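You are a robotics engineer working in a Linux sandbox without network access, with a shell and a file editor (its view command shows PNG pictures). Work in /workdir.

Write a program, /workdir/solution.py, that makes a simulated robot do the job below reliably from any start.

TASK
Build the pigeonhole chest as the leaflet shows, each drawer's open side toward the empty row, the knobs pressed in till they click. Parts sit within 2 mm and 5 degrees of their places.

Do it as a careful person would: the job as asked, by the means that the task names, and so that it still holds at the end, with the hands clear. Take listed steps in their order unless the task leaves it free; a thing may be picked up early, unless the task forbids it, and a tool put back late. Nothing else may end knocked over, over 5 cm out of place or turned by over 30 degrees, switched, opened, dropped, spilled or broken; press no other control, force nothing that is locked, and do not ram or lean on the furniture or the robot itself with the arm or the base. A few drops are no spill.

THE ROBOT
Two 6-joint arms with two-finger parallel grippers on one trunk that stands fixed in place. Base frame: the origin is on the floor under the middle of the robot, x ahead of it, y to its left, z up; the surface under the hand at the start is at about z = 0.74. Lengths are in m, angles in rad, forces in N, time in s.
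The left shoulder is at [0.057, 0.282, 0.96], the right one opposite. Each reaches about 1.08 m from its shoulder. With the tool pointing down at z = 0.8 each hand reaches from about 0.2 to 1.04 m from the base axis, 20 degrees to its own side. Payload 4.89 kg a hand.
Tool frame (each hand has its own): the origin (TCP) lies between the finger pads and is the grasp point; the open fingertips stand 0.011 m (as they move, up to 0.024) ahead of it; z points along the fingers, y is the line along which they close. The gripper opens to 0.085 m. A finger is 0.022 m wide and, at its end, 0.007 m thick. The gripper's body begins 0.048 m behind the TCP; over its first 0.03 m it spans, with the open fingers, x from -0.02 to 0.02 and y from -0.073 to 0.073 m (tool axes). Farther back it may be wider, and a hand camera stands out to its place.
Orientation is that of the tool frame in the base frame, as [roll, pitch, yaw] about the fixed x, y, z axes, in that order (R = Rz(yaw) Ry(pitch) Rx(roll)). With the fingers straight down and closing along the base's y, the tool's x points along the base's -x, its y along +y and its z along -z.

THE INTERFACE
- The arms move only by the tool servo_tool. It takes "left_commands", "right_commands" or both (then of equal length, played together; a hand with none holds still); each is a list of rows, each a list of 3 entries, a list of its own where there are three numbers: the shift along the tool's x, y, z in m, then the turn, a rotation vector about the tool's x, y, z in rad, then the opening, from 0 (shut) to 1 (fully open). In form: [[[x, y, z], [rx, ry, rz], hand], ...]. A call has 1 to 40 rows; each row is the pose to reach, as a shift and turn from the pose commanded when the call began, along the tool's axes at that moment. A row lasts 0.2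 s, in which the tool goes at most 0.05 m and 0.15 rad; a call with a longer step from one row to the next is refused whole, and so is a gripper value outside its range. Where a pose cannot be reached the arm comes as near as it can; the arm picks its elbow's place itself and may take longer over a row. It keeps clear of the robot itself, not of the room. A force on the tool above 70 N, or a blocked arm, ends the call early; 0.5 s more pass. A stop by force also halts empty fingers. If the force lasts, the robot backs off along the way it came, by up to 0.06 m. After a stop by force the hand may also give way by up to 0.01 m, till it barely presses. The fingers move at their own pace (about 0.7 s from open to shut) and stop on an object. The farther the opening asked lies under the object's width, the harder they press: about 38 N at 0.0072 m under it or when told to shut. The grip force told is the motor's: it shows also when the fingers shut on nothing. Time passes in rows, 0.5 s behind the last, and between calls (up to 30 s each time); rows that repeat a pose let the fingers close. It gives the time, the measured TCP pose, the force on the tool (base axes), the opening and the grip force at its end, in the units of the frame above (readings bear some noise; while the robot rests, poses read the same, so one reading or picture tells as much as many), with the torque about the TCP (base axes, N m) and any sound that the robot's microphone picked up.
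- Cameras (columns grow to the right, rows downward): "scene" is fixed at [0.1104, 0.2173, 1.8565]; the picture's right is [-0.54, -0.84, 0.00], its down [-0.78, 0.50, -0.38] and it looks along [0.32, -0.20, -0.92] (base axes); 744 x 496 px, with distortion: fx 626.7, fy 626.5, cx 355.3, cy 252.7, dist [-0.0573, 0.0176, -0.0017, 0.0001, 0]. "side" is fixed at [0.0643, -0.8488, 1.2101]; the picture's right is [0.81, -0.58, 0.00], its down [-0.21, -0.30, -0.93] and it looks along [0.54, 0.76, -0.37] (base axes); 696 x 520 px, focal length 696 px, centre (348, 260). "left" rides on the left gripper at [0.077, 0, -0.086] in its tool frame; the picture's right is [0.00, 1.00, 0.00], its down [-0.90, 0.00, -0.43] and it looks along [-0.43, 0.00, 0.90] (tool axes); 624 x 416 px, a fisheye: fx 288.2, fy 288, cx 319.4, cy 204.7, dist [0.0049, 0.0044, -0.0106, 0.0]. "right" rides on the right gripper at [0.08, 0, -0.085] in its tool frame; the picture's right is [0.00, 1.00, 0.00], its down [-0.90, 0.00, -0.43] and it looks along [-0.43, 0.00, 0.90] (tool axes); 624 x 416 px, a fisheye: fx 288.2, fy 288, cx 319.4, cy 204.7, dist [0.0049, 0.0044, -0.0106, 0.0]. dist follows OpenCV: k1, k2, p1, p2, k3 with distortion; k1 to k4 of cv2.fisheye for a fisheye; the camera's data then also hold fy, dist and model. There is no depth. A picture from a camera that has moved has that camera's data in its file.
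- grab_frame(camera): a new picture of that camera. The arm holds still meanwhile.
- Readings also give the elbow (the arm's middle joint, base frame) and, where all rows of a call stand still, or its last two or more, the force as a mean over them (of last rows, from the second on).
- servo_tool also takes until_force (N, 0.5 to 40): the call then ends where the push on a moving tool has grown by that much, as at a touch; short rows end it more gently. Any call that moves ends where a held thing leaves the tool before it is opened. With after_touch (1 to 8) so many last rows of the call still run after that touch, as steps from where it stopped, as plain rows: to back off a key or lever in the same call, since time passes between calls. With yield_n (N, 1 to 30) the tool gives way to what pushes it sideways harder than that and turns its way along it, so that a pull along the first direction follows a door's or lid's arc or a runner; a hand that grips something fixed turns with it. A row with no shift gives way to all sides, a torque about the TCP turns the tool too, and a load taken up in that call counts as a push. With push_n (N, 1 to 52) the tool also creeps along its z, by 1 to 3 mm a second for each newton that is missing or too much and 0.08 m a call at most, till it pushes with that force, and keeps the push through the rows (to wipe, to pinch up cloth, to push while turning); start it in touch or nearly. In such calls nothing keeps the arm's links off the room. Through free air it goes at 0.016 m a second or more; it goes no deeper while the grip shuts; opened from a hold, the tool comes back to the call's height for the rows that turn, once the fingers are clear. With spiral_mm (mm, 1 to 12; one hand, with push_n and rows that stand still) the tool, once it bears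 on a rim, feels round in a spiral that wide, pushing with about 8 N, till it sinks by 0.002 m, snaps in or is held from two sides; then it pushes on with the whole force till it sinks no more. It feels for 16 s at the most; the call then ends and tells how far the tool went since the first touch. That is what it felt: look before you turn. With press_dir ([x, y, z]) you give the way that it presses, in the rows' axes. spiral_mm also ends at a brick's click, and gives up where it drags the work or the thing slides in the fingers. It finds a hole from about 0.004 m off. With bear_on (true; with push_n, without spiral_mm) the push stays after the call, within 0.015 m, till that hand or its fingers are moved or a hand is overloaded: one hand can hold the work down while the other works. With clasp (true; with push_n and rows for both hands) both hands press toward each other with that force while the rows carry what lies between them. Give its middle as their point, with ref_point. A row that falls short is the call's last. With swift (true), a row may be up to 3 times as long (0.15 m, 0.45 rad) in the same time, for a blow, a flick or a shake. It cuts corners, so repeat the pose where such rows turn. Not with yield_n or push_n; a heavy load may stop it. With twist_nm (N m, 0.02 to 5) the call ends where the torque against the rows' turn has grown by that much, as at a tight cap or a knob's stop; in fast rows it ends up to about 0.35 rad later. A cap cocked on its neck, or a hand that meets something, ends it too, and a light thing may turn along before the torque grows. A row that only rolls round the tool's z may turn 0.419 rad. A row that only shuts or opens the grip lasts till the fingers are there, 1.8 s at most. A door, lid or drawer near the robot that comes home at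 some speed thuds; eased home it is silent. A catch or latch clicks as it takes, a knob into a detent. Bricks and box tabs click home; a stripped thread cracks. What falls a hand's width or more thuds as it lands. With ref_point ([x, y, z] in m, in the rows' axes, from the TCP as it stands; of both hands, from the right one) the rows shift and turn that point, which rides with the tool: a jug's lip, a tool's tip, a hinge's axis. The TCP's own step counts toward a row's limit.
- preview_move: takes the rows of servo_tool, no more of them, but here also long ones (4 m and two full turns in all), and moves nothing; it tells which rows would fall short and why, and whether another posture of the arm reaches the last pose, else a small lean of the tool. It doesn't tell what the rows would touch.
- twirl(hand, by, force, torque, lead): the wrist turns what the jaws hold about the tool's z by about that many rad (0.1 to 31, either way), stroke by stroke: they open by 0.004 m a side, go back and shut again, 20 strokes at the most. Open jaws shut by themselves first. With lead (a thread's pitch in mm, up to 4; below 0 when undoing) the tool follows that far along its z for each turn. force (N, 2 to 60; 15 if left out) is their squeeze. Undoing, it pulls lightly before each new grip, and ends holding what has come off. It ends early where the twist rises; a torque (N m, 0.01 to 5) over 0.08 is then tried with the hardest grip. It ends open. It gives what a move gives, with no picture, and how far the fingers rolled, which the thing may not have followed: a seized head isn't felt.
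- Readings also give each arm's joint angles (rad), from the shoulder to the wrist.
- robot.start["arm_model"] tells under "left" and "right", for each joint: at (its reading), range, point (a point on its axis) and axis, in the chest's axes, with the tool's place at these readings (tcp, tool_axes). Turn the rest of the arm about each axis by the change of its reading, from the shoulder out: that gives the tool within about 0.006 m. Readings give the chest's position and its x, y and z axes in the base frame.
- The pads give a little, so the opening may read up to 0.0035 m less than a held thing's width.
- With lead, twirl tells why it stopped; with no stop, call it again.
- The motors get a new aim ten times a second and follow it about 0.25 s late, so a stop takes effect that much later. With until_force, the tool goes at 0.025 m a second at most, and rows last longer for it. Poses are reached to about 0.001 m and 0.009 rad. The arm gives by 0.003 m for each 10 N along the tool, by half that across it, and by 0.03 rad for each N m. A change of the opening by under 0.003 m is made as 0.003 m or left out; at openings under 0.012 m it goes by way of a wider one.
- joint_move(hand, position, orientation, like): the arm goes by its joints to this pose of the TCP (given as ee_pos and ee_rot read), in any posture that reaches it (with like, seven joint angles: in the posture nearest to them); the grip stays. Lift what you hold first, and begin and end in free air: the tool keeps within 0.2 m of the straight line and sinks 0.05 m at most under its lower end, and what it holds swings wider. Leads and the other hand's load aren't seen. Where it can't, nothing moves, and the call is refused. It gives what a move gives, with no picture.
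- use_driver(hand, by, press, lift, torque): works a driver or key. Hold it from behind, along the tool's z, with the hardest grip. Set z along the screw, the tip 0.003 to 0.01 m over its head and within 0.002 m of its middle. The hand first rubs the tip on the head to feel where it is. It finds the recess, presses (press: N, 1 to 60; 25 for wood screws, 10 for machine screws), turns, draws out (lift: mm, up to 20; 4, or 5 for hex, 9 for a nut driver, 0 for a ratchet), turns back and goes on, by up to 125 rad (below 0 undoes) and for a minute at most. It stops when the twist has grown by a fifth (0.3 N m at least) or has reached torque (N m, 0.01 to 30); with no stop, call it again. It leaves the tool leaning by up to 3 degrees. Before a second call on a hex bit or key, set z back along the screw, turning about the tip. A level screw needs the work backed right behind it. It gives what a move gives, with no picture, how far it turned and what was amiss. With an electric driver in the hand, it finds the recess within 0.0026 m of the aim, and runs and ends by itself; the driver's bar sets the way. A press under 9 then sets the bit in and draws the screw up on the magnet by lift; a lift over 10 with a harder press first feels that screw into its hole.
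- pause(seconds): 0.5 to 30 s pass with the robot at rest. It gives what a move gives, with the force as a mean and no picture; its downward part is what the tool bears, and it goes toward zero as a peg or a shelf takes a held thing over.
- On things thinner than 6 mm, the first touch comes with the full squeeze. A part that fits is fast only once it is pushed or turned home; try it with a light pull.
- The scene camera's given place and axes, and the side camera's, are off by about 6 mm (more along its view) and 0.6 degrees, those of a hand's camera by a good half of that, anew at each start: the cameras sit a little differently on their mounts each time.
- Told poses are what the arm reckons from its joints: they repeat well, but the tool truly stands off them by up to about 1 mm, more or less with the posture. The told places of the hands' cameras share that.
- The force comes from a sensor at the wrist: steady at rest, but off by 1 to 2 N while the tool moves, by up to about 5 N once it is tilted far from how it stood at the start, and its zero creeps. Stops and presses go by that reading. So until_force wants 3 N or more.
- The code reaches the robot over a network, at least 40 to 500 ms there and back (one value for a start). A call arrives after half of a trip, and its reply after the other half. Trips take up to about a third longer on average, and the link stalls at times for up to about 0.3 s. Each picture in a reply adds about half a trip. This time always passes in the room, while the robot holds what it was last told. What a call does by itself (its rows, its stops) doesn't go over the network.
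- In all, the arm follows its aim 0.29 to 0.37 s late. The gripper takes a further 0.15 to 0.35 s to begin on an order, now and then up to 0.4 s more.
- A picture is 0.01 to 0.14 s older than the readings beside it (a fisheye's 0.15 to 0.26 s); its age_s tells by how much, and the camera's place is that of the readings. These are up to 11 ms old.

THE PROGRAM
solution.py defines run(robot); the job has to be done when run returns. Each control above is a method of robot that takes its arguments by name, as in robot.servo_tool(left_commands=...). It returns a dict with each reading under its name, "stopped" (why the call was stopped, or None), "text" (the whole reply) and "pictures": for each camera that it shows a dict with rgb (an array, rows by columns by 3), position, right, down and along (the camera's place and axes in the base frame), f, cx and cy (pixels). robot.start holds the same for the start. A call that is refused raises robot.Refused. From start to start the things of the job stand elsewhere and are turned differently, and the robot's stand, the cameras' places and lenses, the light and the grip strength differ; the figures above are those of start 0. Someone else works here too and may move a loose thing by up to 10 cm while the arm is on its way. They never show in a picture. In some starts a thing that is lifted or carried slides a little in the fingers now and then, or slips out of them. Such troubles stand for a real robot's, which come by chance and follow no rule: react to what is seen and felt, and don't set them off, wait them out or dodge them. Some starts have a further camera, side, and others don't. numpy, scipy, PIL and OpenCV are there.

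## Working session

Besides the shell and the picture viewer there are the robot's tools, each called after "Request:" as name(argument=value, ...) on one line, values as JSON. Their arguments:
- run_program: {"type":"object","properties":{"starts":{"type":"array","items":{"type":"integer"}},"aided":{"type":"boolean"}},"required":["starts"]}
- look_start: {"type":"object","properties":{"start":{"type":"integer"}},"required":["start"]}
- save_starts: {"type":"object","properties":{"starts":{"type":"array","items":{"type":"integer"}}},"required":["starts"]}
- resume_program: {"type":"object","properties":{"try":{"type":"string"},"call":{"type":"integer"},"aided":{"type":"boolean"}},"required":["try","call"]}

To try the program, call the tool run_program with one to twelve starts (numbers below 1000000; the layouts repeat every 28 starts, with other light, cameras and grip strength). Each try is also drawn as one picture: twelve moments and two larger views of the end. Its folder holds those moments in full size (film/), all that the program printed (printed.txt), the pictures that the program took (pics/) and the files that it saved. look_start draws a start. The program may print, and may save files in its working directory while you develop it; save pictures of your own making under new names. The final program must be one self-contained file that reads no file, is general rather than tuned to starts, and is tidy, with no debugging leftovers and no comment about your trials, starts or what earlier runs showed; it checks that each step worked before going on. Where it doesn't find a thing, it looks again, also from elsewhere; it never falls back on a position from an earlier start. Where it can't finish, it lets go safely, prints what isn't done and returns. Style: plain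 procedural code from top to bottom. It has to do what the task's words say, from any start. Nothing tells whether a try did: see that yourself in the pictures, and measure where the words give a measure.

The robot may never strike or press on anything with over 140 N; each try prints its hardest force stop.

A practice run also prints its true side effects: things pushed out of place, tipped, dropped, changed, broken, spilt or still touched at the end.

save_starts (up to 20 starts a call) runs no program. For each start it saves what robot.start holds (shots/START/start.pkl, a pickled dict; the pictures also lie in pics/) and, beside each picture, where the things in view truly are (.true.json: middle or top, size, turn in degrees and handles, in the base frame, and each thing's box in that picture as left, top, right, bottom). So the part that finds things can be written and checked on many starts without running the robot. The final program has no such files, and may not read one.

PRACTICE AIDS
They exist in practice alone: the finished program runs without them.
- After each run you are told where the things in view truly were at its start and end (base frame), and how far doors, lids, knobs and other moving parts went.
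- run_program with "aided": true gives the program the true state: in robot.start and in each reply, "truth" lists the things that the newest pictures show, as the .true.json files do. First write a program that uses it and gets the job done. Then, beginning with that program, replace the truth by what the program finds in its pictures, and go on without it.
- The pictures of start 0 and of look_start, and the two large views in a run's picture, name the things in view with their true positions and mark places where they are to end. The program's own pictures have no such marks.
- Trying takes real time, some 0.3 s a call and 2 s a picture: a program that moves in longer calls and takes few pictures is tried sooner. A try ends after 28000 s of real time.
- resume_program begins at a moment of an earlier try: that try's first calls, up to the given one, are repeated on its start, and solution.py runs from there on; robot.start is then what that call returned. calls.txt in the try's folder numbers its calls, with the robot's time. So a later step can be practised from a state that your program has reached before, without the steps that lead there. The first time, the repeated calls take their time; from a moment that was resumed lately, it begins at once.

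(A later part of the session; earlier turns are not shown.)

```bash
cd /workdir && cat src/d_see.py src/e_scene.py
```

```text
# ---------------------------------------------------------------- pictures

REDNESS = np.float32([1, -1.6, 0.6])    # of the logarithms of red, green and blue; wood has more than the table


def camera_pose(picture):
    T = pose(picture["position"])
    T[:3, :3] = Rotation.from_matrix(np.array([picture[a] for a in ("right", "down", "along")]).T).as_matrix()
    return T


def make_view(hand, picture, grippers):
    rgb = np.asarray(picture["rgb"], np.float32)
    logs = np.log(cv2.GaussianBlur(rgb, (0, 0), 0.8) + 4)
    told = camera_pose(picture)
    view = dict(picture, hand=hand, grippers=grippers, told=told, tool=told @ inv(state["mount"][hand]),
                light=(rgb / 255) ** 1.6, logs=logs, red=logs @ REDNESS)
    red, seen, _ = from_above(view, view["red"], TABLE, told[:3, 3], 0.3, 0.005)
    return dict(view, table_red=np.percentile(red[seen > 0], 15) if seen.any() else 0.0)


def eye(view):
    return view["told"] @ state["mount_error"][view["hand"]]


def pixels(view, points):
    """Where points, given in the camera's frame, show in the fisheye picture."""
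    r = np.hypot(points[..., 0], points[..., 1]) + 1e-12
    t = np.arctan2(r, points[..., 2])
    scale = t * np.polyval(np.r_[view["dist"][::-1], 1.0], np.minimum(t, 1.2) ** 2) / r
    return np.stack([view["cx"] + view["f"] * points[..., 0] * scale,
                     view["cy"] + view["fy"] * points[..., 1] * scale], -1)


def in_picture(view, uv, margin=4):
    rows, columns = view["red"].shape
    round_part = np.hypot(uv[..., 0] - view["cx"], uv[..., 1] - view["cy"]) < 1.03 * view["f"] - margin
    return round_part & (uv > margin).all(-1) & (uv < (columns - margin, rows - margin)).all(-1)


def sample(image, uv):
    uv = uv.astype(np.float32)
    return cv2.remap(image, uv[..., 0], uv[..., 1], cv2.INTER_LINEAR, borderMode=cv2.BORDER_REPLICATE)


def hidden(source, points, boxes, grow):
    """Which points a box hides from the source."""
    ray = (points - source)[:, None]
    ray = np.where(np.abs(ray) < 1e-9, 1e-9, ray)
    a, b = (boxes[:, 0] - grow - source) / ray, (boxes[:, 1] + grow - source) / ray
    enter, leave = np.minimum(a, b).max(2), np.maximum(a, b).min(2)
    return ((enter < leave) & (enter < 1) & (enter > 0)).any(1)


def unhidden(view, points, things):
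    """Which points (base frame) none of the things hides from the camera."""
    seen = np.ones(len(points), bool)
    for one in things:
        back = inv(one["pose"])
        seen[seen] = ~hidden((back @ eye(view))[:3, 3], carry(back, points[seen]), SHAPES[one["kind"]]["boxes"], -2e-4)
    return seen


def in_sight(view, points, things):
    """Which points (base frame) the picture shows, with the grippers and the things in the way."""
    seen = in_picture(view, pixels(view, carry(inv(eye(view)), points)))
    for hand, (T, opening) in view["grippers"].items():
        boxes = gripper_boxes(opening)[:-2 if hand == view["hand"] else None]
        seen[seen] = ~hidden((inv(T) @ eye(view))[:3, 3], carry(inv(T), points[seen]), boxes, (0.0015, 0.0005, 0.0015))
    return seen & unhidden(view, points, things)


# ---------------------------------------------------------------- fitting shapes to the edges in pictures

def knob_edges(source):
    """The outline of a knob as seen from a point in its own frame and, from near by, its rims too."""
    across, side = np.hypot(*source[1:]), np.arctan2(source[2], source[1])
    edges = []
    for (u, r), (u2, r2) in zip(KNOB_PROFILE[1:-1], KNOB_PROFILE[2:]):
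        if r != 0.005 and (u, r) != (0.015, 0.004):
            edges.append(ring(0, 0, 1000 * u, 1000 * r, int(3600 * r))[:, [2, 0, 1, 5, 3, 4]])
        grazing = (r + (r2 - r) * (source[0] - u) / (u2 - u)) / across if u2 > u else 1.0
        for a in side + np.arccos(grazing) * np.array([-1, 1]) if abs(grazing) < 1 else ():
            ends = [1000 * np.array([x, y * np.cos(a), y * np.sin(a)]) for x, y in ((u, r), (u2, r2))]
            edges.append(edge(*ends, 1.2))
    edges = np.vstack(edges)
    back = source - edges[:, :3]
    back /= np.linalg.norm(back, axis=1, keepdims=True)
    behind = 0.025 if np.linalg.norm(source) > 0.21 else 0.0
    path = edges[:, None, :3] + np.arange(-behind, 0.025, 0.0005)[:, None] * back[:, None]
    radius = np.interp(path[..., 0], *KNOB_PROFILE.T, left=0, right=0)
    return edges[(np.hypot(path[..., 1], path[..., 2]) > radius - 0.00015).all(1)]


def outline(view, parts, others, whole=False):
    """The edge points of some parts that a picture shows (or would show whole), in the frame of the first part."""
    edges = []
    for part in parts:
        own, T = SHAPES[part["kind"]]["edges"], inv(parts[0]["pose"]) @ part["pose"]
        if part["kind"] == "knob":
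            own = knob_edges((inv(part["pose"]) @ eye(view))[:3, 3])
        edges.append(np.hstack([carry(T, own[:, :3]), own[:, 3:] @ T[:3, :3].T]))
    edges = np.vstack(edges)
    points = carry(parts[0]["pose"], edges[:, :3])
    return edges[unhidden(view, points, parts) if whole else in_sight(view, points, parts + others)]


def crossings(view, edges, T, reach):
    """For edge points posed in the camera's frame: pixels, normals, and the contrast along each normal."""
    uv = pixels(view, carry(T, edges[:, :3]))
    along = pixels(view, carry(T, edges[:, :3] + 1e-4 * edges[:, 3:])) - uv
    along /= np.linalg.norm(along, axis=1, keepdims=True) + 1e-12
    normal = along[:, ::-1] * (-1, 1)
    steps = np.arange(-4 * reach - 3, 4 * reach + 4) / 4
    centre = uv[:, None] + steps[:, None] * normal[:, None]
    light = sum(sample(view["light"], centre + k * along[:, None]) for k in (-1, 0, 1)) / 3
    level = gaussian_filter1d(light.sum(2), 20, axis=1, mode="nearest")[:, 3:-3]
    return uv, normal, np.linalg.norm(light[:, 6:] - light[:, :-6], axis=2) / (level + 0.05) ** 0.6


def nearest_edge(contrast, reach):
    """How many pixels off the best edge lies on each normal, and how far to trust it."""
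    steps = np.arange(-4 * reach, 4 * reach + 1) / 4
    peaks = np.pad((contrast[:, 1:-1] >= contrast[:, :-2]) & (contrast[:, 1:-1] > contrast[:, 2:]), ((0, 0), (1, 1)))
    merit = peaks * contrast / (contrast + 0.15) * np.exp(-(steps / reach) ** 2)
    best = merit.argmax(1)
    top = contrast[np.arange(len(best)), best] * (merit.max(1) > 0)
    mass = np.maximum(contrast - 0.7 * top[:, None], 0) * (np.abs(steps - steps[best, None]) < 1.3)
    return mass @ steps / (mass.sum(1) + 1e-9), np.clip((top - 0.025) / 0.08, 0, 1)


def slopes(view, edges, posed, x, normal):
    """How many pixels each edge point moves along its normal for each of the unknowns."""
    shifted = [pixels(view, carry(posed(x + 1e-5 * e, view), edges[:, :3])) for e in np.eye(len(x) + 1)[:, 1:]]
    return np.stack([((uv - shifted[0]) * normal).sum(1) / 1e-5 for uv in shifted[1:]], 1)


def sweep(sights, posed, x, spans):
    """The unknowns, among all within the spans, that lay the most edge points on edges."""
    rates = [slopes(v, e, posed, x, crossings(v, e, posed(x, v), 1)[1]) for v, e in sights]
    pace = 1.3 / (np.sqrt((np.vstack(rates) ** 2).mean(0)) + 1e-9)
    axes = [np.linspace(-s, s, 2 * min(int(np.ceil(s / p)), 14) + 1) for s, p in zip(spans, pace)]
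    trials = np.stack(np.meshgrid(*axes), -1).reshape(-1, len(x))
    votes = np.zeros(len(trials))
    for (view, edges), rate in zip(sights, rates):
        reach = int(min((np.abs(rate) @ spans).max(), 60)) + 2
        contrast = crossings(view, edges, posed(x, view), reach)[2]
        merit = gaussian_filter1d(contrast / (contrast + 0.1), 2, axis=1)
        for row, r in zip(merit, rate):
            votes += row[np.clip(4 * (trials @ r + reach) + 0.5, 0, 8 * reach).astype(int)]
    votes *= 1 - 0.02 * ((trials / (spans + 1e-9)) ** 2).sum(1)
    return x + trials[votes.argmax()]


def polish(sights, posed, x, spread, reaches=(4, 3, 2, 2)):
    """Refines the unknowns. Also returns the share of the edge points that then lie on an edge."""
    for reach in reaches:
        rates, offs, trusts = [], [], []
        for view, edges in sights:
            _, normal, contrast = crossings(view, edges, posed(x, view), reach)
            off, trust = nearest_edge(contrast, reach)
            rates, offs, trusts = rates + [slopes(view, edges, posed, x, normal)], offs + [off], trusts + [trust]
        rate, off, trust = np.vstack(rates), np.concatenate(offs), np.concatenate(trusts)
        step = np.zeros(len(x))
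        for scale in np.geomspace(reach, reach / 5, 6):
            weight = trust / (1 + ((off - rate @ step) / scale) ** 2)
            step = np.linalg.solve(rate.T * weight @ rate + np.diag(spread ** -2.0),
                                   rate.T * weight @ off - x / spread ** 2)
        x = x + step
    on_edge = np.minimum(2 * trust, 1) * (np.abs(off - rate @ step) < 0.8)
    return x, float(np.mean(np.minimum(on_edge, np.minimum(np.roll(on_edge, 1), np.roll(on_edge, 2)))))


def fit(views, parts, others, spans, spread):
    """The first part's pose that suits the pictures, and how well. Spans and spread go by its own axes."""
    T, quality = parts[0]["pose"], 0.0
    spans, spread = np.array(spans, float), np.array(spread, float)
    sights = [(view, outline(view, parts, others)) for view in views]
    sights = [(view, edges) for view, edges in sights if len(edges) > 12]
    if not sights:
        return T, quality

    def posed(x, view):
        return inv(eye(view)) @ T @ pose(x[:3], x[3:])

    x = sweep(sights, posed, np.zeros(6), spans) if spans.any() else np.zeros(6)
    x, quality = polish(sights, posed, x, spread)
    return T @ pose(x[:3], x[3:]), quality


# ---------------------------------------------------------------- searching the table

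def from_above(view, image, height, centre, half, cell):
    """A picture laid out on a level plane: rows go along x, columns along y. Also where it is valid."""
    xs, ys = (c + np.arange(-half, half + cell / 2, cell) for c in centre[:2])
    points = np.stack(np.broadcast_arrays(xs[:, None], ys[None], height), -1)
    uv = pixels(view, carry(inv(eye(view)), points))
    few = points[::4, ::4]
    seen = in_sight(view, few.reshape(-1, 3), []).reshape(few.shape[:2]).astype(np.uint8)
    seen = cv2.resize(cv2.erode(seen, np.ones((3, 3))), points.shape[1::-1], interpolation=cv2.INTER_NEAREST)
    return sample(image, uv), seen.astype(np.float32), points


def edge_field(logs):
    """Edge strength by twice the direction across the edge (two channels), and the rise in redness (two more)."""
    gx, gy = (cv2.Sobel(logs, cv2.CV_32F, k, 1 - k) / 8 for k in (0, 1))
    xx, yy, xy = (gx * gx).sum(2), (gy * gy).sum(2), (gx * gy).sum(2)
    rise = np.dstack([gx @ REDNESS, gy @ REDNESS])
    return np.dstack([np.dstack([xx - yy, 2 * xy]) / (xx + yy + 0.003)[..., None],
                      rise / (np.linalg.norm(rise, axis=2, keepdims=True) + 0.02)])


def stencil(edges, yaw, cell):
    """Level edge points, which have the wood to their left, as a kernel for edge_field."""
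    points = carry(flat(0, 0, 0, yaw), edges[:, :3])[:, :2] / cell
    size = int(np.abs(points).max()) + 4
    a = np.arctan2(edges[:, 4], edges[:, 3]) + yaw + np.pi / 2
    kernel = np.zeros((2 * size + 1, 2 * size + 1, 4), np.float32)
    np.add.at(kernel, tuple(np.round(points + size).astype(int).T),
              np.c_[np.cos(2 * a), np.sin(2 * a), np.cos(a), np.sin(a)])
    return cv2.GaussianBlur(kernel, (0, 0), 0.8) / len(edges)


def sightings(view, kind, base, centre, half, count):
    """The level poses at which a shape's mark shows best in a picture, the best first."""
    edges = SHAPES[kind]["mark"]
    size = np.linalg.norm(edges[:, :2], axis=1).max()
    cell = np.clip(size / 25, 0.0015, 0.003)
    widest = np.pi if kind in ("knob",) + LYING else 0.4 if kind == "easel" else np.pi / 2
    yaws = np.arange(-widest, widest, 2 * cell / size)
    logs, seen, points = from_above(view, view["logs"], base + edges[0, 2], centre, half + size, cell)
    field = edge_field(logs) * seen[..., None]
    scores = []
    for yaw in yaws:
        kernel = stencil(edges, yaw, cell)
        scores.append(sum(cv2.filter2D(field[..., k], -1, kernel[..., k], borderType=cv2.BORDER_CONSTANT)
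                          for k in range(2 if kind == "case" else 4)))
    which, score = np.argmax(scores, 0), np.max(scores, 0)
    score[np.abs(points[..., :2] - centre[:2]).max(2) > half] = 0
    rows, columns = np.nonzero((score == cv2.dilate(score, np.ones((9, 9)))) & (score > 0.08))
    order = np.argsort(-score[rows, columns])[:count]
    return [flat(*points[r, c, :2], base, yaws[which[r, c]]) for r, c in zip(rows[order], columns[order])]


def colours(view, points):
    return sample(view["logs"], pixels(view, carry(inv(eye(view)), points))[None])[0]


def redness(view, points, others):
    """How much redder than the table those points are that show."""
    shown = in_sight(view, points, others)
    return np.median(colours(view, points)[shown] @ REDNESS) - view["table_red"] if shown.any() else 0.0


def behind(source, points):
    """Where the rays through points meet the table."""
    return source + (points - source) * (TABLE + 0.001 - source[2]) / (points[:, 2:] - source[2])


def thing(kind, T):
    return {"kind": kind, "pose": T}


def overlap(one, others):
    """How far the middle line of a thing reaches into the footprints of the others."""
    ends = SHAPES[one["kind"]]["boxes"][:, :, 0]
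    points = carry(one["pose"], np.outer(np.linspace(ends.min(), ends.max(), 9), (1, 0, 0)))
    depths = [-1.0]
    for other in others:
        corners = SHAPES[other["kind"]]["boxes"].reshape(-1, 3)
        footprint = np.array([[np.r_[corners.min(0)[:2], -1], np.r_[corners.max(0)[:2], 1]]])
        depths.append(depth_in(footprint, carry(inv(other["pose"]), points)).max())
    return max(depths)


def has_colour(view, one, others):
    """Whether a thing has the red or the pale wood where it should."""
    kind, top = one["kind"], SHAPES[one["kind"]]["mark"][:, :3]
    if kind in LYING:
        front, back = (redness(view, carry(one["pose"], top * (0.02, 0.8, 1) + (x, 0, 0)), others) for x in (0.031, -0.033))
        return front > max(0.11, back + 0.03)
    least, most = {"drawer": (0.11, 1), "strip": (0.13, 1), "drawer on its front": (0.02, 0.13)}.get(kind, (-1, 1))
    return least < redness(view, carry(one["pose"], top * (0.7, 0.5, 1)), others) < most


def likeness(view, knob, others):
    """How well a patch of pale wood on the bare table fills a knob's outline, and no more than that."""
    T, source = knob["pose"], eye(view)[:3, 3]
    ray = T[:3, 3] - source
    axes = np.linalg.svd(ray[None])[2][1:]
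    grid = np.array(list(product(np.arange(-0.03, 0.03, 0.002), repeat=2)))
    outside = np.min([np.linalg.norm(grid - u * axes @ T[:3, 0], axis=1) - r
                      for u, r in ((0.001, 0.0095), (0.012, 0.0058), (0.0185, 0.004))], axis=0)
    points = T[:3, 3] + grid @ axes
    inner, outer = points[outside < -0.0015], points[np.abs(outside - 0.0045) < 0.0015]
< truncated lines 298-353 >
..."The things of a kind that the pictures show, around a place or under the cameras."""
    base = TABLE + {"shelf": 0.006, "upright": 0.006, "knob": 0.01}.get(kind, 0.0)
    return distinct([judge(view, thing(kind, T), others) for view in views
                     for T in sightings(view, kind, base, eye(view)[:3, 3] if centre is None else centre, half, count)
                     if overlap(thing(kind, T), others) < 0.008])


# ---------------------------------------------------------------- what is known of the room

def chest():
    """The case, and the parts that are in it."""
    return [thing("case", state["case"])] + [thing(kind, state["case"] @ T) for kind, T in state["built"]]


def around(but=None):
    """All that is known to be beside the chest."""
    return [one for one in state["fixed"] + state["loose"] if one is not but]


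def forget(one):
    state["loose"] = [other for other in state["loose"] if other is not one]


@lru_cache(maxsize=200)
def gripper_points(millimetres):
    points = []
    for low, high in gripper_boxes(millimetres / 1000):
        axes = [np.linspace(a, b, int((b - a) / 0.006) + 2) for a, b in zip(low, high)]
        grid = np.stack(np.meshgrid(*axes), -1).reshape(-1, 3)
        points.append(grid[(np.isclose(grid, low) | np.isclose(grid, high)).sum(1) > 1])
    return np.vstack(points)


def room(T, width, things):
    """How far the gripper at a pose and an opening stays from the things, up to 0.05."""
    points, least = carry(T, gripper_points(round(1000 * width))), 0.05
    for one in things:
        shape, own = SHAPES[one["kind"]], carry(inv(one["pose"]), points)
        corners = shape["boxes"].reshape(-1, 3)
        near = own[depth_in(np.array([[corners.min(0), corners.max(0)]]), own) > -least]
        if len(near):
            edges = carry(inv(T) @ one["pose"], shape["edges"][:, :3])
            least = min(least, -depth_in(shape["boxes"], near).max(), -depth_in(gripper_boxes(width), edges).max())
    return least


def lowest(T, width):
    return carry(T, gripper_points(round(1000 * width)))[:, 2].min()


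# ---------------------------------------------------------------- getting about and looking

SAFE_HEIGHT = 0.925
PARK = {"left": tool((0.42, 0.45, 1.05), 0.0), "right": tool((0.42, -0.45, 1.05), 0.0)}


def other_hand(hand):
    return HANDS[hand == "left"]


def travel(hand, goal):
    """Goes to a pose once the other hand is out of the way."""
    other = other_hand(hand)
    if gap(state["aim"][other], PARK[other]) > 0.02:
        fly(other, PARK[other])
    return fly(hand, goal)


def fly(hand, goal):
    """Goes to a pose over everything on the table and round the easel. Returns why it stopped early, or None."""
    start = state["aim"][hand]
    if np.abs(twist(inv(start) @ goal)[3:]).max() < 0.1 and gap(start, goal) < 0.012:
        return move(hand, goal, rest=2)
    ends = [within_reach(hand, raised(T, max(SAFE_HEIGHT - T[2, 3], 0))) for T in (start, goal)]
    for easel in [one for one in state["fixed"] if one["kind"] == "easel"]:
        if min(room(T, FULL_OPENING, [easel]) for T in line(hand, *ends)) < 0.03:
            front = easel["pose"][0, 3] - 0.05
            ends[1:1] = [pose((min(front - T[0, 3], 0), 0, 0)) @ T for T in ends]
    way = [within_reach(hand, T) for A, B in zip(ends, ends[1:]) for T in line(hand, A, B)]
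    return move(hand, ends[0], *way, goal, rest=2)


def look(hand):
    picture = state["robot"].grab_frame(camera=hand)["pictures"][hand]
    return make_view(hand, picture, {h: (measured(h), float(reading(h, "grip_width"))) for h in HANDS})


def look_at(hand, place, height, yaw=None, lean=0.0):
    """A picture from so high over a place, which then shows above the fingers."""
    place = np.array(place[:3], float)
    T = tool((0, 0, 0), heading(hand, place) if yaw is None else yaw, lean)
    ray = T[:3, :3] @ (-np.sin(0.19), 0, np.cos(0.19))
    T[:3, 3] = place + ray * height / ray[2] - T[:3, :3] @ state["mount"][hand][:3, 3]
    T = within_reach(hand, T)
    while room(T, state["grip"][hand], state["fixed"]) < 0.02 or lowest(T, state["grip"][hand]) < 0.85:
        T = within_reach(hand, raised(T, 0.01))
    travel(hand, T)
    return look(hand)


def nearer_hand(place):
    return "left" if place[1] > 0 else "right"


def levelled(T, like=None):
    """A pose flat on the table; of the two half turns, the one nearer to another pose."""
    yaw = yaw_of(T) if like is None else yaw_of(like) + wrap(2 * (yaw_of(T) - yaw_of(like))) / 2
    return flat(T[0, 3], T[1, 3], TABLE, yaw)


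LOOSELY = (0.02, 0.02, 0.01, 0.03, 0.03, 0.05)


def spot_case(view, guess):
    """The case as one picture shows it, even through a camera that sits askew, and how sure that is."""
    T, _ = fit([view], [thing("case", guess)], [], (0.016, 0.016, 0.012, 0, 0, 0), LOOSELY)
    return fit([view], [thing("case", T)], [], np.zeros(6), LOOSELY)


def quarter_turns(poses):
    return [T @ flat(0, 0, 0, yaw) for T in poses for yaw in (0, np.pi / 2)]


def calibrate(hand):
    """Finds the case, and from four pictures of it how the camera really sits on the hand."""
    for centre in ((0.62, 0.0), (0.52, 0.1), (0.72, -0.1), (0.62, 0.0)):
        view = look_at(hand, (*centre, TABLE), 0.5, 0.0, -0.2)
        spots = [spot_case(view, T) for T in quarter_turns(sightings(view, "case", TABLE, centre, 0.25, 4))]
        case, quality = max(spots + [(None, 0.0)], key=lambda spot: spot[1])
        if quality < 0.5:
            continue
        case = levelled(case)
        views = [look_at(hand, raised(case, 0.076)[:3, 3], height, heading(hand, case[:3, 3]) + yaw, lean)
                 for yaw, lean, height in ((0, 0.2, 0.28), (1.5, 0, 0.22), (0, -0.4, 0.23), (-1.5, 0, 0.22))]
        spots = [spot_case(view, case) for view in views]
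        if min(quality for _, quality in spots) < 0.5:
            continue
        corners = np.array([(x, y, 0.076) for x in (-0.1, 0.1) for y in (-0.1, 0.1)])
        seen = [carry(inv(eye(view)) @ T, corners) for view, (T, _) in zip(views, spots)]
        spread = np.array([0.006] * 3 + [0.01] * 3 + [0.02, 0.02, 0.05])

        def posed(x, view):
            return inv(view["told"] @ pose(x[:3], x[3:6])) @ case @ flat(x[6], x[7], 0, x[8])

        def misses(x):
            return np.r_[np.ravel([carry(posed(x, view), corners) for view in views] - np.array(seen)) / 5e-4, x / spread]

        x = least_squares(misses, np.zeros(9), x_scale=spread, loss="soft_l1").x
        if np.abs(misses(x)[:-9]).max() > 6:
            continue
        state["mount_error"][hand] = pose(x[:3], x[3:6])
        state["case"] = case @ flat(x[6], x[7], 0, x[8])
        x, _ = polish([(view, outline(view, chest(), [])) for view in views], posed, x, spread, (3, 2, 2))
        state["mount_error"][hand] = pose(x[:3], x[3:6])
        return views
    raise GiveUp("the case was not found")


CLOSELY = (0.005, 0.005, 0.001, 0.003, 0.003, 0.03)


def see_case(view, in_the_way=()):
    """The case's pose as this very picture has it, or None if it is no longer near where it was."""
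    T, quality = fit([view], chest(), around() + list(in_the_way), (0.004, 0.004, 0, 0, 0, 0.03), CLOSELY)
    note("case", quality, twist(inv(state["case"]) @ T))
    return T if quality > 0.42 else None


def find_case(hand):
    """Looks at the case from above and finds it anew if it has been moved. Returns the picture and the case in it."""
    last = state["case"]
    for yaw, height in ((0, 0.24), (1.2, 0.3), (-1.2, 0.36)):
        view = look_at(hand, raised(last, 0.076)[:3, 3], height, heading(hand, last[:3, 3]) + yaw)
        fits = [fit([view], chest(), around(), (0.004, 0.004, 0, 0, 0, 0.03), CLOSELY)]
        for T in quarter_turns(sightings(view, "case", TABLE, last[:3, 3], 0.15, 5)) if fits[0][1] < 0.65 else ():
            state["case"] = levelled(T, last)
            fits.append(fit([view], chest(), [], (0.006, 0.006, 0, 0, 0, 0.03), CLOSELY))
        T, quality = max(fits, key=lambda f: f[1])
        note("find case", quality, twist(inv(last) @ T))
        state["case"] = levelled(T) if quality > 0.5 else last
        if quality > 0.5:
            return view, T
    raise GiveUp("the case was lost from sight")


def find_boards(views):
    """The block, the rack beside it and the boards that stand in the rack, if the pictures show them."""
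    best = (0.45, [])
    for block, side, view in product(search(views, "block", chest() + around(), count=2)[:1], (0, np.pi), views):
        rack = levelled(block["pose"]) @ flat(0, 0, 0, side) @ pose((0, 0.16, 0))
        boards = [thing(kind, rack @ T) for kind, T in zip(("shelf", "shelf", "upright", "upright"), RACK_SLOTS)]
        T, quality = fit([view], boards, chest() + [block], (0.015, 0.015, 0, 0, 0, 0.03), RESTING)
        quality *= min(len(outline(view, boards, chest())) / len(outline(view, boards, [], whole=True)) / 0.7, 1)
        if quality > best[0] and gap(eye(view), rack) < 0.3:
            shift = T @ inv(boards[0]["pose"])
            best = (quality, [block, thing("rack", rack)] + [thing(one["kind"], shift @ one["pose"]) for one in boards])
    return best[1]


def find_table(views):
    """The edges of the table top, as half planes."""
    bare = False
    for view in views:
        red, seen, points = from_above(view, view["red"], TABLE, (0.6, 0.0), 0.75, 0.005)
        near = np.linalg.norm(points[..., :2] - eye(view)[:2, 3], axis=2) < 0.35
        bare = bare | (near & (seen > 0) & (np.abs(cv2.medianBlur(red, 3) - view["table_red"]) < 0.04))
    _, labels = cv2.connectedComponents(cv2.medianBlur(bare.astype(np.uint8), 7))
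    sizes = np.bincount(labels.ravel())[1:]
    return ConvexHull(points[np.isin(labels, 1 + np.nonzero(sizes > 0.1 * sizes.max())[0])][:, :2]).equations


def inside_table(points):
    """How far points lie within the edges of the table."""
    return -(points[:, :2] @ state["table"][:, :2].T + state["table"][:, 2]).max(1)


def overview(hand, yaw=0.0):
    """Four pictures that cover a hand's half of the table."""
    (x, y), side = state["case"][:2, 3], 1 if hand == "left" else -1
    return [look_at(hand, (x + dx, y / 2 + side * dy, TABLE), height, side * yaw, -0.2)
            for dx, dy, height in ((-0.13, 0.08, 0.36), (-0.1, 0.36, 0.38), (0.14, 0.38, 0.38), (0.14, 0.13, 0.32))]


NUMBER = {"shelf": 2, "upright": 2, "strip": 2, "drawer": 6, "knob": 6}
BOARDS, SCATTERED = ("shelf", "upright"), ("drawer", "strip", "knob")


def of_kind(kind):
    return [one for one in state["loose"] if one["kind"] == kind]


def take_stock(views, kinds=SCATTERED):
    """Brings the list of loose parts up to date with new pictures."""
    for kind in kinds:
        others = chest() + [one for one in around() if one["kind"] != kind]
        found = search(views, kind, others, count={"strip": 5, "knob": 25}.get(kind, 12))
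        if kind in BOARDS:
            found = [judge(view, thing(kind, state["fixed"][-1]["pose"] @ T), others) for view in views for T in RACK_SLOTS]
        for one in of_kind(kind):
            again = [judge(view, one, chest() + around(one)) for view in views if gap(eye(view), one["pose"]) < 0.24]
            found += [seen for seen in again if seen["showing"] > 0.7] or [one]
            forget(one)
        wanted = NUMBER[kind] - sum(built == kind for built, _ in state["built"])
        if wanted: note("stock", kind, wanted, *["%.2f(%.0f,%.0f)" % (f["merit"], *1000 * f["pose"][:2, 3]) for f in distinct(found)[:wanted + 2]])
        state["loose"] += distinct(found)[:wanted]


def survey():
    """Looks the table over with both hands and notes all that is on it."""
    views = []
    for hand in HANDS[::-1]:
        views += calibrate(hand)[:1] + overview(hand)
    state["table"] = find_table(views)
    easels = search(views, "easel", chest(), state["case"][:3, 3] + (0.2, 0, 0), 0.2, 2)
    easels = [settle(views, one, chest()) for one in easels]
    state["fixed"] = sorted(easels, key=lambda one: -one["quality"])[:1]
    for yaw in (1.2, -1.2, 0.0):
        found = find_boards(views)
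        if found:
            state["fixed"] += found[:2]
            state["loose"] += found[2:]
            return take_stock(views)
        views = overview("left", yaw) + overview("right", yaw)
    raise GiveUp("the boards were not found")


def look_again(kind, place, turn_number):
    """New pictures, from other sides each time: of a place, and of the whole table if no such part is sure."""
    yaw = (0.0, 1.2, -1.2, 0.6, -0.6)[turn_number % 5]
    hand = nearer_hand(state["case"][:3, 3] if place is None else place)
    kinds = [kind] + [other for other in SCATTERED if other != kind]
    views = [find_case(hand)[0]]
    if place is not None:
        views += [look_at(hand, place, 0.28, heading(hand, place) + yaw + more) for more in (-0.7, 0.7)]
    take_stock(views, kinds)
    if turn_number % 3 == 2 or all(one.get("merit", 1) < 0.55 for one in of_kind(kind)):
        take_stock(overview("left", yaw) + overview("right", yaw), kinds)


def openness(view, drawer):
    """How much the side of a drawer that faces the camera looks hollow: dark between two bright wall edges."""
    y = 0.0245 * np.sign((inv(drawer["pose"]) @ eye(view))[1, 3])

    def brightness(xs, zs):
        points = carry(drawer["pose"], [(x / 1000, y, z / 1000) for x in xs for z in zs])
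        return colours(view, points).mean(1)[in_sight(view, points, chest() + around(drawer))]

    walls, middle = brightness((-25, 25), range(34, 55, 2)), brightness(range(-20, 21, 4), range(44, 57, 2))
    if len(walls) < 8 or len(middle) < 30:
        return None
    return np.median(walls) - np.median(middle) + brightness(range(-25, 26, 2), range(34, 57, 2)).std()


def face_drawer(drawer):
    """Looks at a drawer's sides and turns its pose so that the open one is toward its -y."""
    hand, scores = nearer_hand(drawer["pose"][:3, 3]), {}
    place = raised(drawer["pose"], 0.05)[:3, 3]
    ahead = heading(hand, place)
    for side in sorted((1, -1), key=lambda s: abs(wrap(yaw_of(drawer["pose"]) + s * np.pi / 2 - ahead))):
        facing = wrap(yaw_of(drawer["pose"]) + side * np.pi / 2 - ahead)
        outward = abs(facing) < 2.0
        view = look_at(hand, place, 0.16, ahead + facing + np.pi * (not outward), 0.5 if outward else -0.9)
        seen = settle([view], drawer, chest() + around(drawer), 0.006)
        if seen["quality"] < 0.4 or abs(wrap(yaw_of(seen["pose"]) - yaw_of(drawer["pose"]))) > 0.5:
            raise Mishap("the drawer is not as it was seen before")
        drawer["pose"] = seen["pose"]
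        score = openness(view, drawer)
        note("openness", side, outward, seen["quality"], score)
        scores[side] = 0.45 if score is None else score
        if abs(scores[side] - 0.45) > 0.2:
            break
    if sum(side * (score - 0.45) for side, score in scores.items()) < 0:
        drawer["pose"] = drawer["pose"] @ flat(0, 0, 0, np.pi)
    drawer["faced"] = True
```

```bash
cd /workdir && cat src/f_work.py
```

```text
# ---------------------------------------------------------------- planning

WIDTH = {"shelf": 0.006, "upright": 0.006, "strip": 0.018, "drawer": 0.055, "knob": 0.02}
LIFT = {"shelf": 0.085, "upright": 0.085, "strip": 0.03, "drawer": 0.085, "knob": 0.03}


def grip_at(tips, yaw, lean, width, play=0.012, cost=0.0):
    """A way to hold a part: the tool's pose in the part's level frame, and the openings shut and before."""
    return {"tool": tool(tips, yaw, lean) @ pose((0, 0, -fingertip(width))), "width": width,
            "opening": width + play, "cost": cost}


def fitting_grips(kind):
    """The grips with which a part can be put into the chest."""
    if kind == "knob":
        return [grip_at((0.0075, 0, -0.0003), np.pi, -0.87, 0.02)]
    if kind == "strip":
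        return [grip_at((x, 0, 0.0018), yaw, 0, 0.018, cost=abs(x) * 12)
                for x in np.arange(-4, 5) * 0.023 for yaw in (0, np.pi)]
    height, yaws, play = (0.038, (-np.pi / 2, np.pi / 2), 0.012) if kind == "drawer" else (0.034, (0, np.pi), 0.016)
    return [grip_at((0, 0, height), yaw, lean, WIDTH[kind], play, abs(lean) * 3)
            for lean in (0, 0.15, -0.15, 0.3, -0.3) for yaw in yaws]


def moving_grips(one):
    """The grips with which a drawer or a knob can be taken out of a tight spot."""
    if one["kind"] == "drawer":
        return [grip_at((0, 0, 0.04 if k % 2 else 0.054), k * np.pi / 2, lean, 0.055 if k % 2 else 0.049, 0.008, abs(lean))
                for k in range(4) for lean in (0, 0.25, -0.25)]
    walls = [yaw_of(T) - yaw_of(one["pose"]) for T in (state["case"], state["fixed"][-1]["pose"])]
    yaws = np.r_[np.arange(12) * np.pi / 6, np.add.outer(walls, np.arange(4) * np.pi / 2).ravel()]
    grips = []
    for yaw, lean, aside in product(yaws, (0, 0.3, -0.3), np.arange(-3, 4) * 0.0025):
        ends = np.outer((-1, 1), KNOB_PROFILE[:, 1]) * abs(np.cos(yaw)) - KNOB_PROFILE[:, 0] * np.sin(yaw)
        middle = (aside + 0.002 * np.cos(yaw), (ends.max() + ends.min()) / 2, 0)
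        cost = 0.4 * abs(np.sin(2 * yaw)) + 0.3 * abs(np.sin(yaw)) + abs(lean) + 40 * abs(aside)
        grips.append(grip_at(carry(flat(0, 0, 0.011 * abs(lean) - 0.007, yaw), middle), yaw, lean, np.ptp(ends), 0.009, cost))
    return grips


def beside(one):
    """What a gripper has to keep clear of when it takes a part."""
    return chest() + around(one)


def ease(hand, T, grip, lift, things):
    """How well a hand can work at a pose: up to about 2, less where it has failed, far below 0 if it cannot."""
    failures = sum(h == hand and np.abs(twist(inv(F) @ T) / (0.01, 0.01, 0.01, 0.2, 0.2, 0.2)).max() < 1
                   for h, F in state["failed"])
    if failures > 1 or not (reachable(hand, T) and reachable(hand, raised(T, lift))):
        return -9.0
    free = min(room(T, grip[width], things) for width in ("width", "opening"))
    if free < 0.002:
        return -9.0
    spare = slack(hand, raised(T, lift))
    return min(free / 0.01, 1) + min(spare / 0.05, 1) + 0.3 * min(spare, 0.3) - 0.05 * wrist_turn(hand, T) ** 2 - failures / 2


def ways_to_take(one, grips, T=None):
    """The hands and grips that can take a part (or could, if it lay at T), each with its ease, the best first."""
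    frame = level_frame(one["pose"] if T is None else T)
    ways = [(ease(hand, frame @ grip["tool"], grip, LIFT[one["kind"]], beside(one)) - grip["cost"], hand, grip)
            for hand in HANDS for grip in grips]
    return sorted([way for way in ways if way[0] > -5], key=lambda way: -way[0])


def choose(one, T=None):
    """The best hand, grip and slot for bringing a part into the chest, with their ease, or None."""
    kind, plans = one["kind"], []
    slots = next(slots for needed, slots in state["to do"] if needed == kind)
    if kind == "drawer" and not one.get("faced"):
        slots = half_turns(slots[0])
    for here, hand, grip in ways_to_take(one, fitting_grips(kind), T):
        for slot in slots:
            T = raised(state["case"] @ slot @ grip["tool"], 0.005)
            there = ease(hand, T, grip, LIFT[kind], state["fixed"] + (chest() if kind == "knob" else []))
            if kind == "knob":
                there += np.cos(yaw_of(T) + (0.9 if hand == "left" else -0.9)) - 1
            plans += [(here + there, hand, grip, slot)] * int(there > -5)
    return max(plans, key=lambda plan: plan[0], default=None)


def distance_to(things, points):
    """How far each point on the table lies from the footprints of the things."""
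    least = np.full(len(points), 1.0)
    for one in things:
        corners = carry(inv(level_frame(one["pose"])) @ one["pose"], SHAPES[one["kind"]]["boxes"].reshape(-1, 3))
        footprint = np.array([[np.r_[corners.min(0)[:2], -1], np.r_[corners.max(0)[:2], 1]]])
        least = np.minimum(least, -depth_in(footprint, carry(inv(level_frame(one["pose"])), points)))
    return least


def free_spots(one):
    """Places on the table with room round them, the roomy and near ones first."""
    points = np.array([(x, y, TABLE) for x in np.arange(0.3, 0.9, 0.03) for y in np.arange(-0.6, 0.61, 0.03)])
    free = np.minimum(distance_to(beside(one), points), inside_table(points) + 0.03)
    merit = np.minimum(free, 0.11) - 0.05 * np.linalg.norm(points - one["pose"][:3, 3], axis=1)
    return [points[k] for k in np.argsort(-merit) if free[k] > 0.065]


# ---------------------------------------------------------------- taking and moving parts

def steer(hand, view, goal, **options):
    """Moves to a pose, allowing for how far the picture says the hand stands off its aim."""
    return move(hand, state["aim"][hand] @ inv(view["tool"]) @ goal, **options)


def check_hold(hand):
    if reading(hand, "grip_width") < state["load"]["width"] - min(0.008, state["load"]["width"] / 2):
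        state["load"] = None
        raise Mishap("the part slipped out of the fingers")


def fail(hand, T, reason):
    """Notes that a hand could not work at a pose, and gives up the step."""
    state["failed"].append((hand, T))
    raise Mishap(reason)


def hover(hand, one, grip):
    """Brings the fingers to 0.02 m over a grip, by a close look at the part."""
    state["grip"][hand] = grip["opening"]
    T = level_frame(one["pose"]) @ grip["tool"]
    if travel(hand, raised(T, 0.05)):
        fail(hand, T, "the arm did not get there")
    view = look(hand)
    seen = judge(view, one, beside(one), 0.006)
    note("hover", one["kind"], seen["quality"], seen["merit"], seen["showing"], twist(inv(one["pose"]) @ seen["pose"]))
    if (seen["merit"] if one["kind"] == "knob" else seen["quality"]) < 0.35:
        forget(one)
        fail(hand, T, "the part is not where it was")
    turned = abs(wrap(yaw_of(seen["pose"]) - yaw_of(one["pose"])))
    one.update(seen, faced=one.get("faced", False) and turned < 0.5)
    T = level_frame(one["pose"]) @ grip["tool"]
    if turned > 0.5 or room(T, grip["opening"], beside(one)) < 0.0015:
        raise Rethink()
    if steer(hand, view, raised(T, 0.02), step=0.005, until_force=5):
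        fail(hand, T, "something is in the way")


def grasp(hand, one, grip):
    """Takes a part and lifts it a little. Returns its pose in the tool frame."""
    hover(hand, one, grip)
    T = raised(state["aim"][hand], -0.02)
    if move(hand, T, step=0.003, until_force=4, rest=2):
        fail(hand, T, "something is in the way")
    width = set_grip(hand, 0.0)
    note("closed", width, float(reading(hand, "gripper_force")), reading(hand, "wrist_force"))
    if not min(grip["width"], WIDTH[one["kind"]]) - 0.003 < width < grip["width"] + 0.003:
        let_go(hand, width + 0.008)
        fail(hand, T, "the fingers did not close on the part")
    forget(one)
    state["load"] = {"hand": hand, "part": one, "grip": grip, "width": width}
    move(hand, raised(state["aim"][hand], 0.03), step=0.008)
    check_hold(hand)
    return inv(grip["tool"]) @ inv(level_frame(one["pose"])) @ one["pose"]


def let_go(hand, opening):
    set_grip(hand, opening)
    state["load"] = None
    move(hand, raised(state["aim"][hand], 0.04), step=0.01)


def set_down(T):
    """Puts the held part on the table, its level frame at T."""
    hand, grip = state["load"]["hand"], state["load"]["grip"]
    travel(hand, raised(T @ grip["tool"], 0.03))
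    check_hold(hand)
    move(hand, raised(T @ grip["tool"], -0.012), step=0.002, until_force=3)
    let_go(hand, grip["opening"] + 0.004)


def relocate(one):
    """Moves a drawer or a knob to a free spot, turned so that it can be fitted from there."""
    for _, hand, grip in ways_to_take(one, moving_grips(one))[:6]:
        for spot in free_spots(one)[:120:3]:
            options = []
            for yaw in np.arange(12) * np.pi / 6:
                T = flat(*spot[:2], one["pose"][2, 3], yaw)
                plan = ease(hand, T @ grip["tool"], grip, 0.03, beside(one)) > 1 and choose(one, T)
                options += [(plan[0], T)] if plan and plan[0] > 2.8 else []
            if options:
                T = max(options, key=lambda option: option[0])[1]
                note("relocate", one["kind"], hand, twist(one["pose"]), twist(grip["tool"]), twist(T))
                grasp(hand, one, grip)
                set_down(T)
                take_stock([look_at(hand, spot, 0.2)], [one["kind"]])
                return True
    return False


def drag(strip):
    """Slides a strip under the fingertips to where it can be gripped."""
    rim, near = SHAPES["strip"]["mark"][::5, :3], beside(strip)
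    presses = [grip_at((x, 0, 0.01), yaw, 0, 0.05, 0, abs(x) * 10)
               for x in (0, 0.05, -0.05) for yaw in (np.pi / 2, -np.pi / 2)]
    ways = ways_to_take(strip, presses)
    for distance, (_, hand, press) in product((0.025, 0.04, 0.06, 0.085, 0.11, 0.14), ways[:4]):
        options = []
        for a, yaw in product(np.arange(16) * np.pi / 8, (0, 2 * distance, -2 * distance)):
            way = [strip["pose"] @ flat(t * distance * np.cos(a), t * distance * np.sin(a), 0, t * yaw)
                   for t in np.linspace(0.01 / distance, 1, 6)]
            points = np.vstack([carry(T, rim) for T in way])
            if distance_to(near, points).min() > 0.003 and inside_table(points).min() > -0.01:
                plan = choose(strip, way[-1])
                if plan and min(ease(hand, T @ press["tool"], press, 0.03, near) for T in way) > -5:
                    options += [(plan[0] - abs(yaw), way[-1])] * int(plan[0] > 3.6 - 10 * distance)
        if options:
            goal = max(options, key=lambda option: option[0])[1]
            note("drag", hand, twist(press["tool"]), twist(inv(strip["pose"]) @ goal))
            hover(hand, strip, press)
            move(hand, raised(state["aim"][hand], -0.025), step=0.002, until_force=4)
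            move(hand, goal @ inv(strip["pose"]) @ state["aim"][hand], step=0.004, push_n=6)
            move(hand, raised(state["aim"][hand], 0.04), step=0.01)
            forget(strip)
            take_stock([look_at(hand, goal[:3, 3], 0.22)], ["strip"])
            return True
    return False


def make_room(kind):
    """Moves a part of a kind to where it can be taken for fitting, or else a neighbour out of its way."""
    parts = sorted(of_kind(kind), key=lambda one: -one.get("merit", 1))
    if kind not in BOARDS and any((drag if kind == "strip" else relocate)(one) for one in parts):
        return True
    neighbours = [(distance_to(parts, one["pose"][None, :3, 3])[0], one) for one in of_kind("drawer") + of_kind("knob")]
    return any(relocate(one) for away, one in sorted(neighbours, key=lambda n: n[0]) if 0 < away < 0.1)
```

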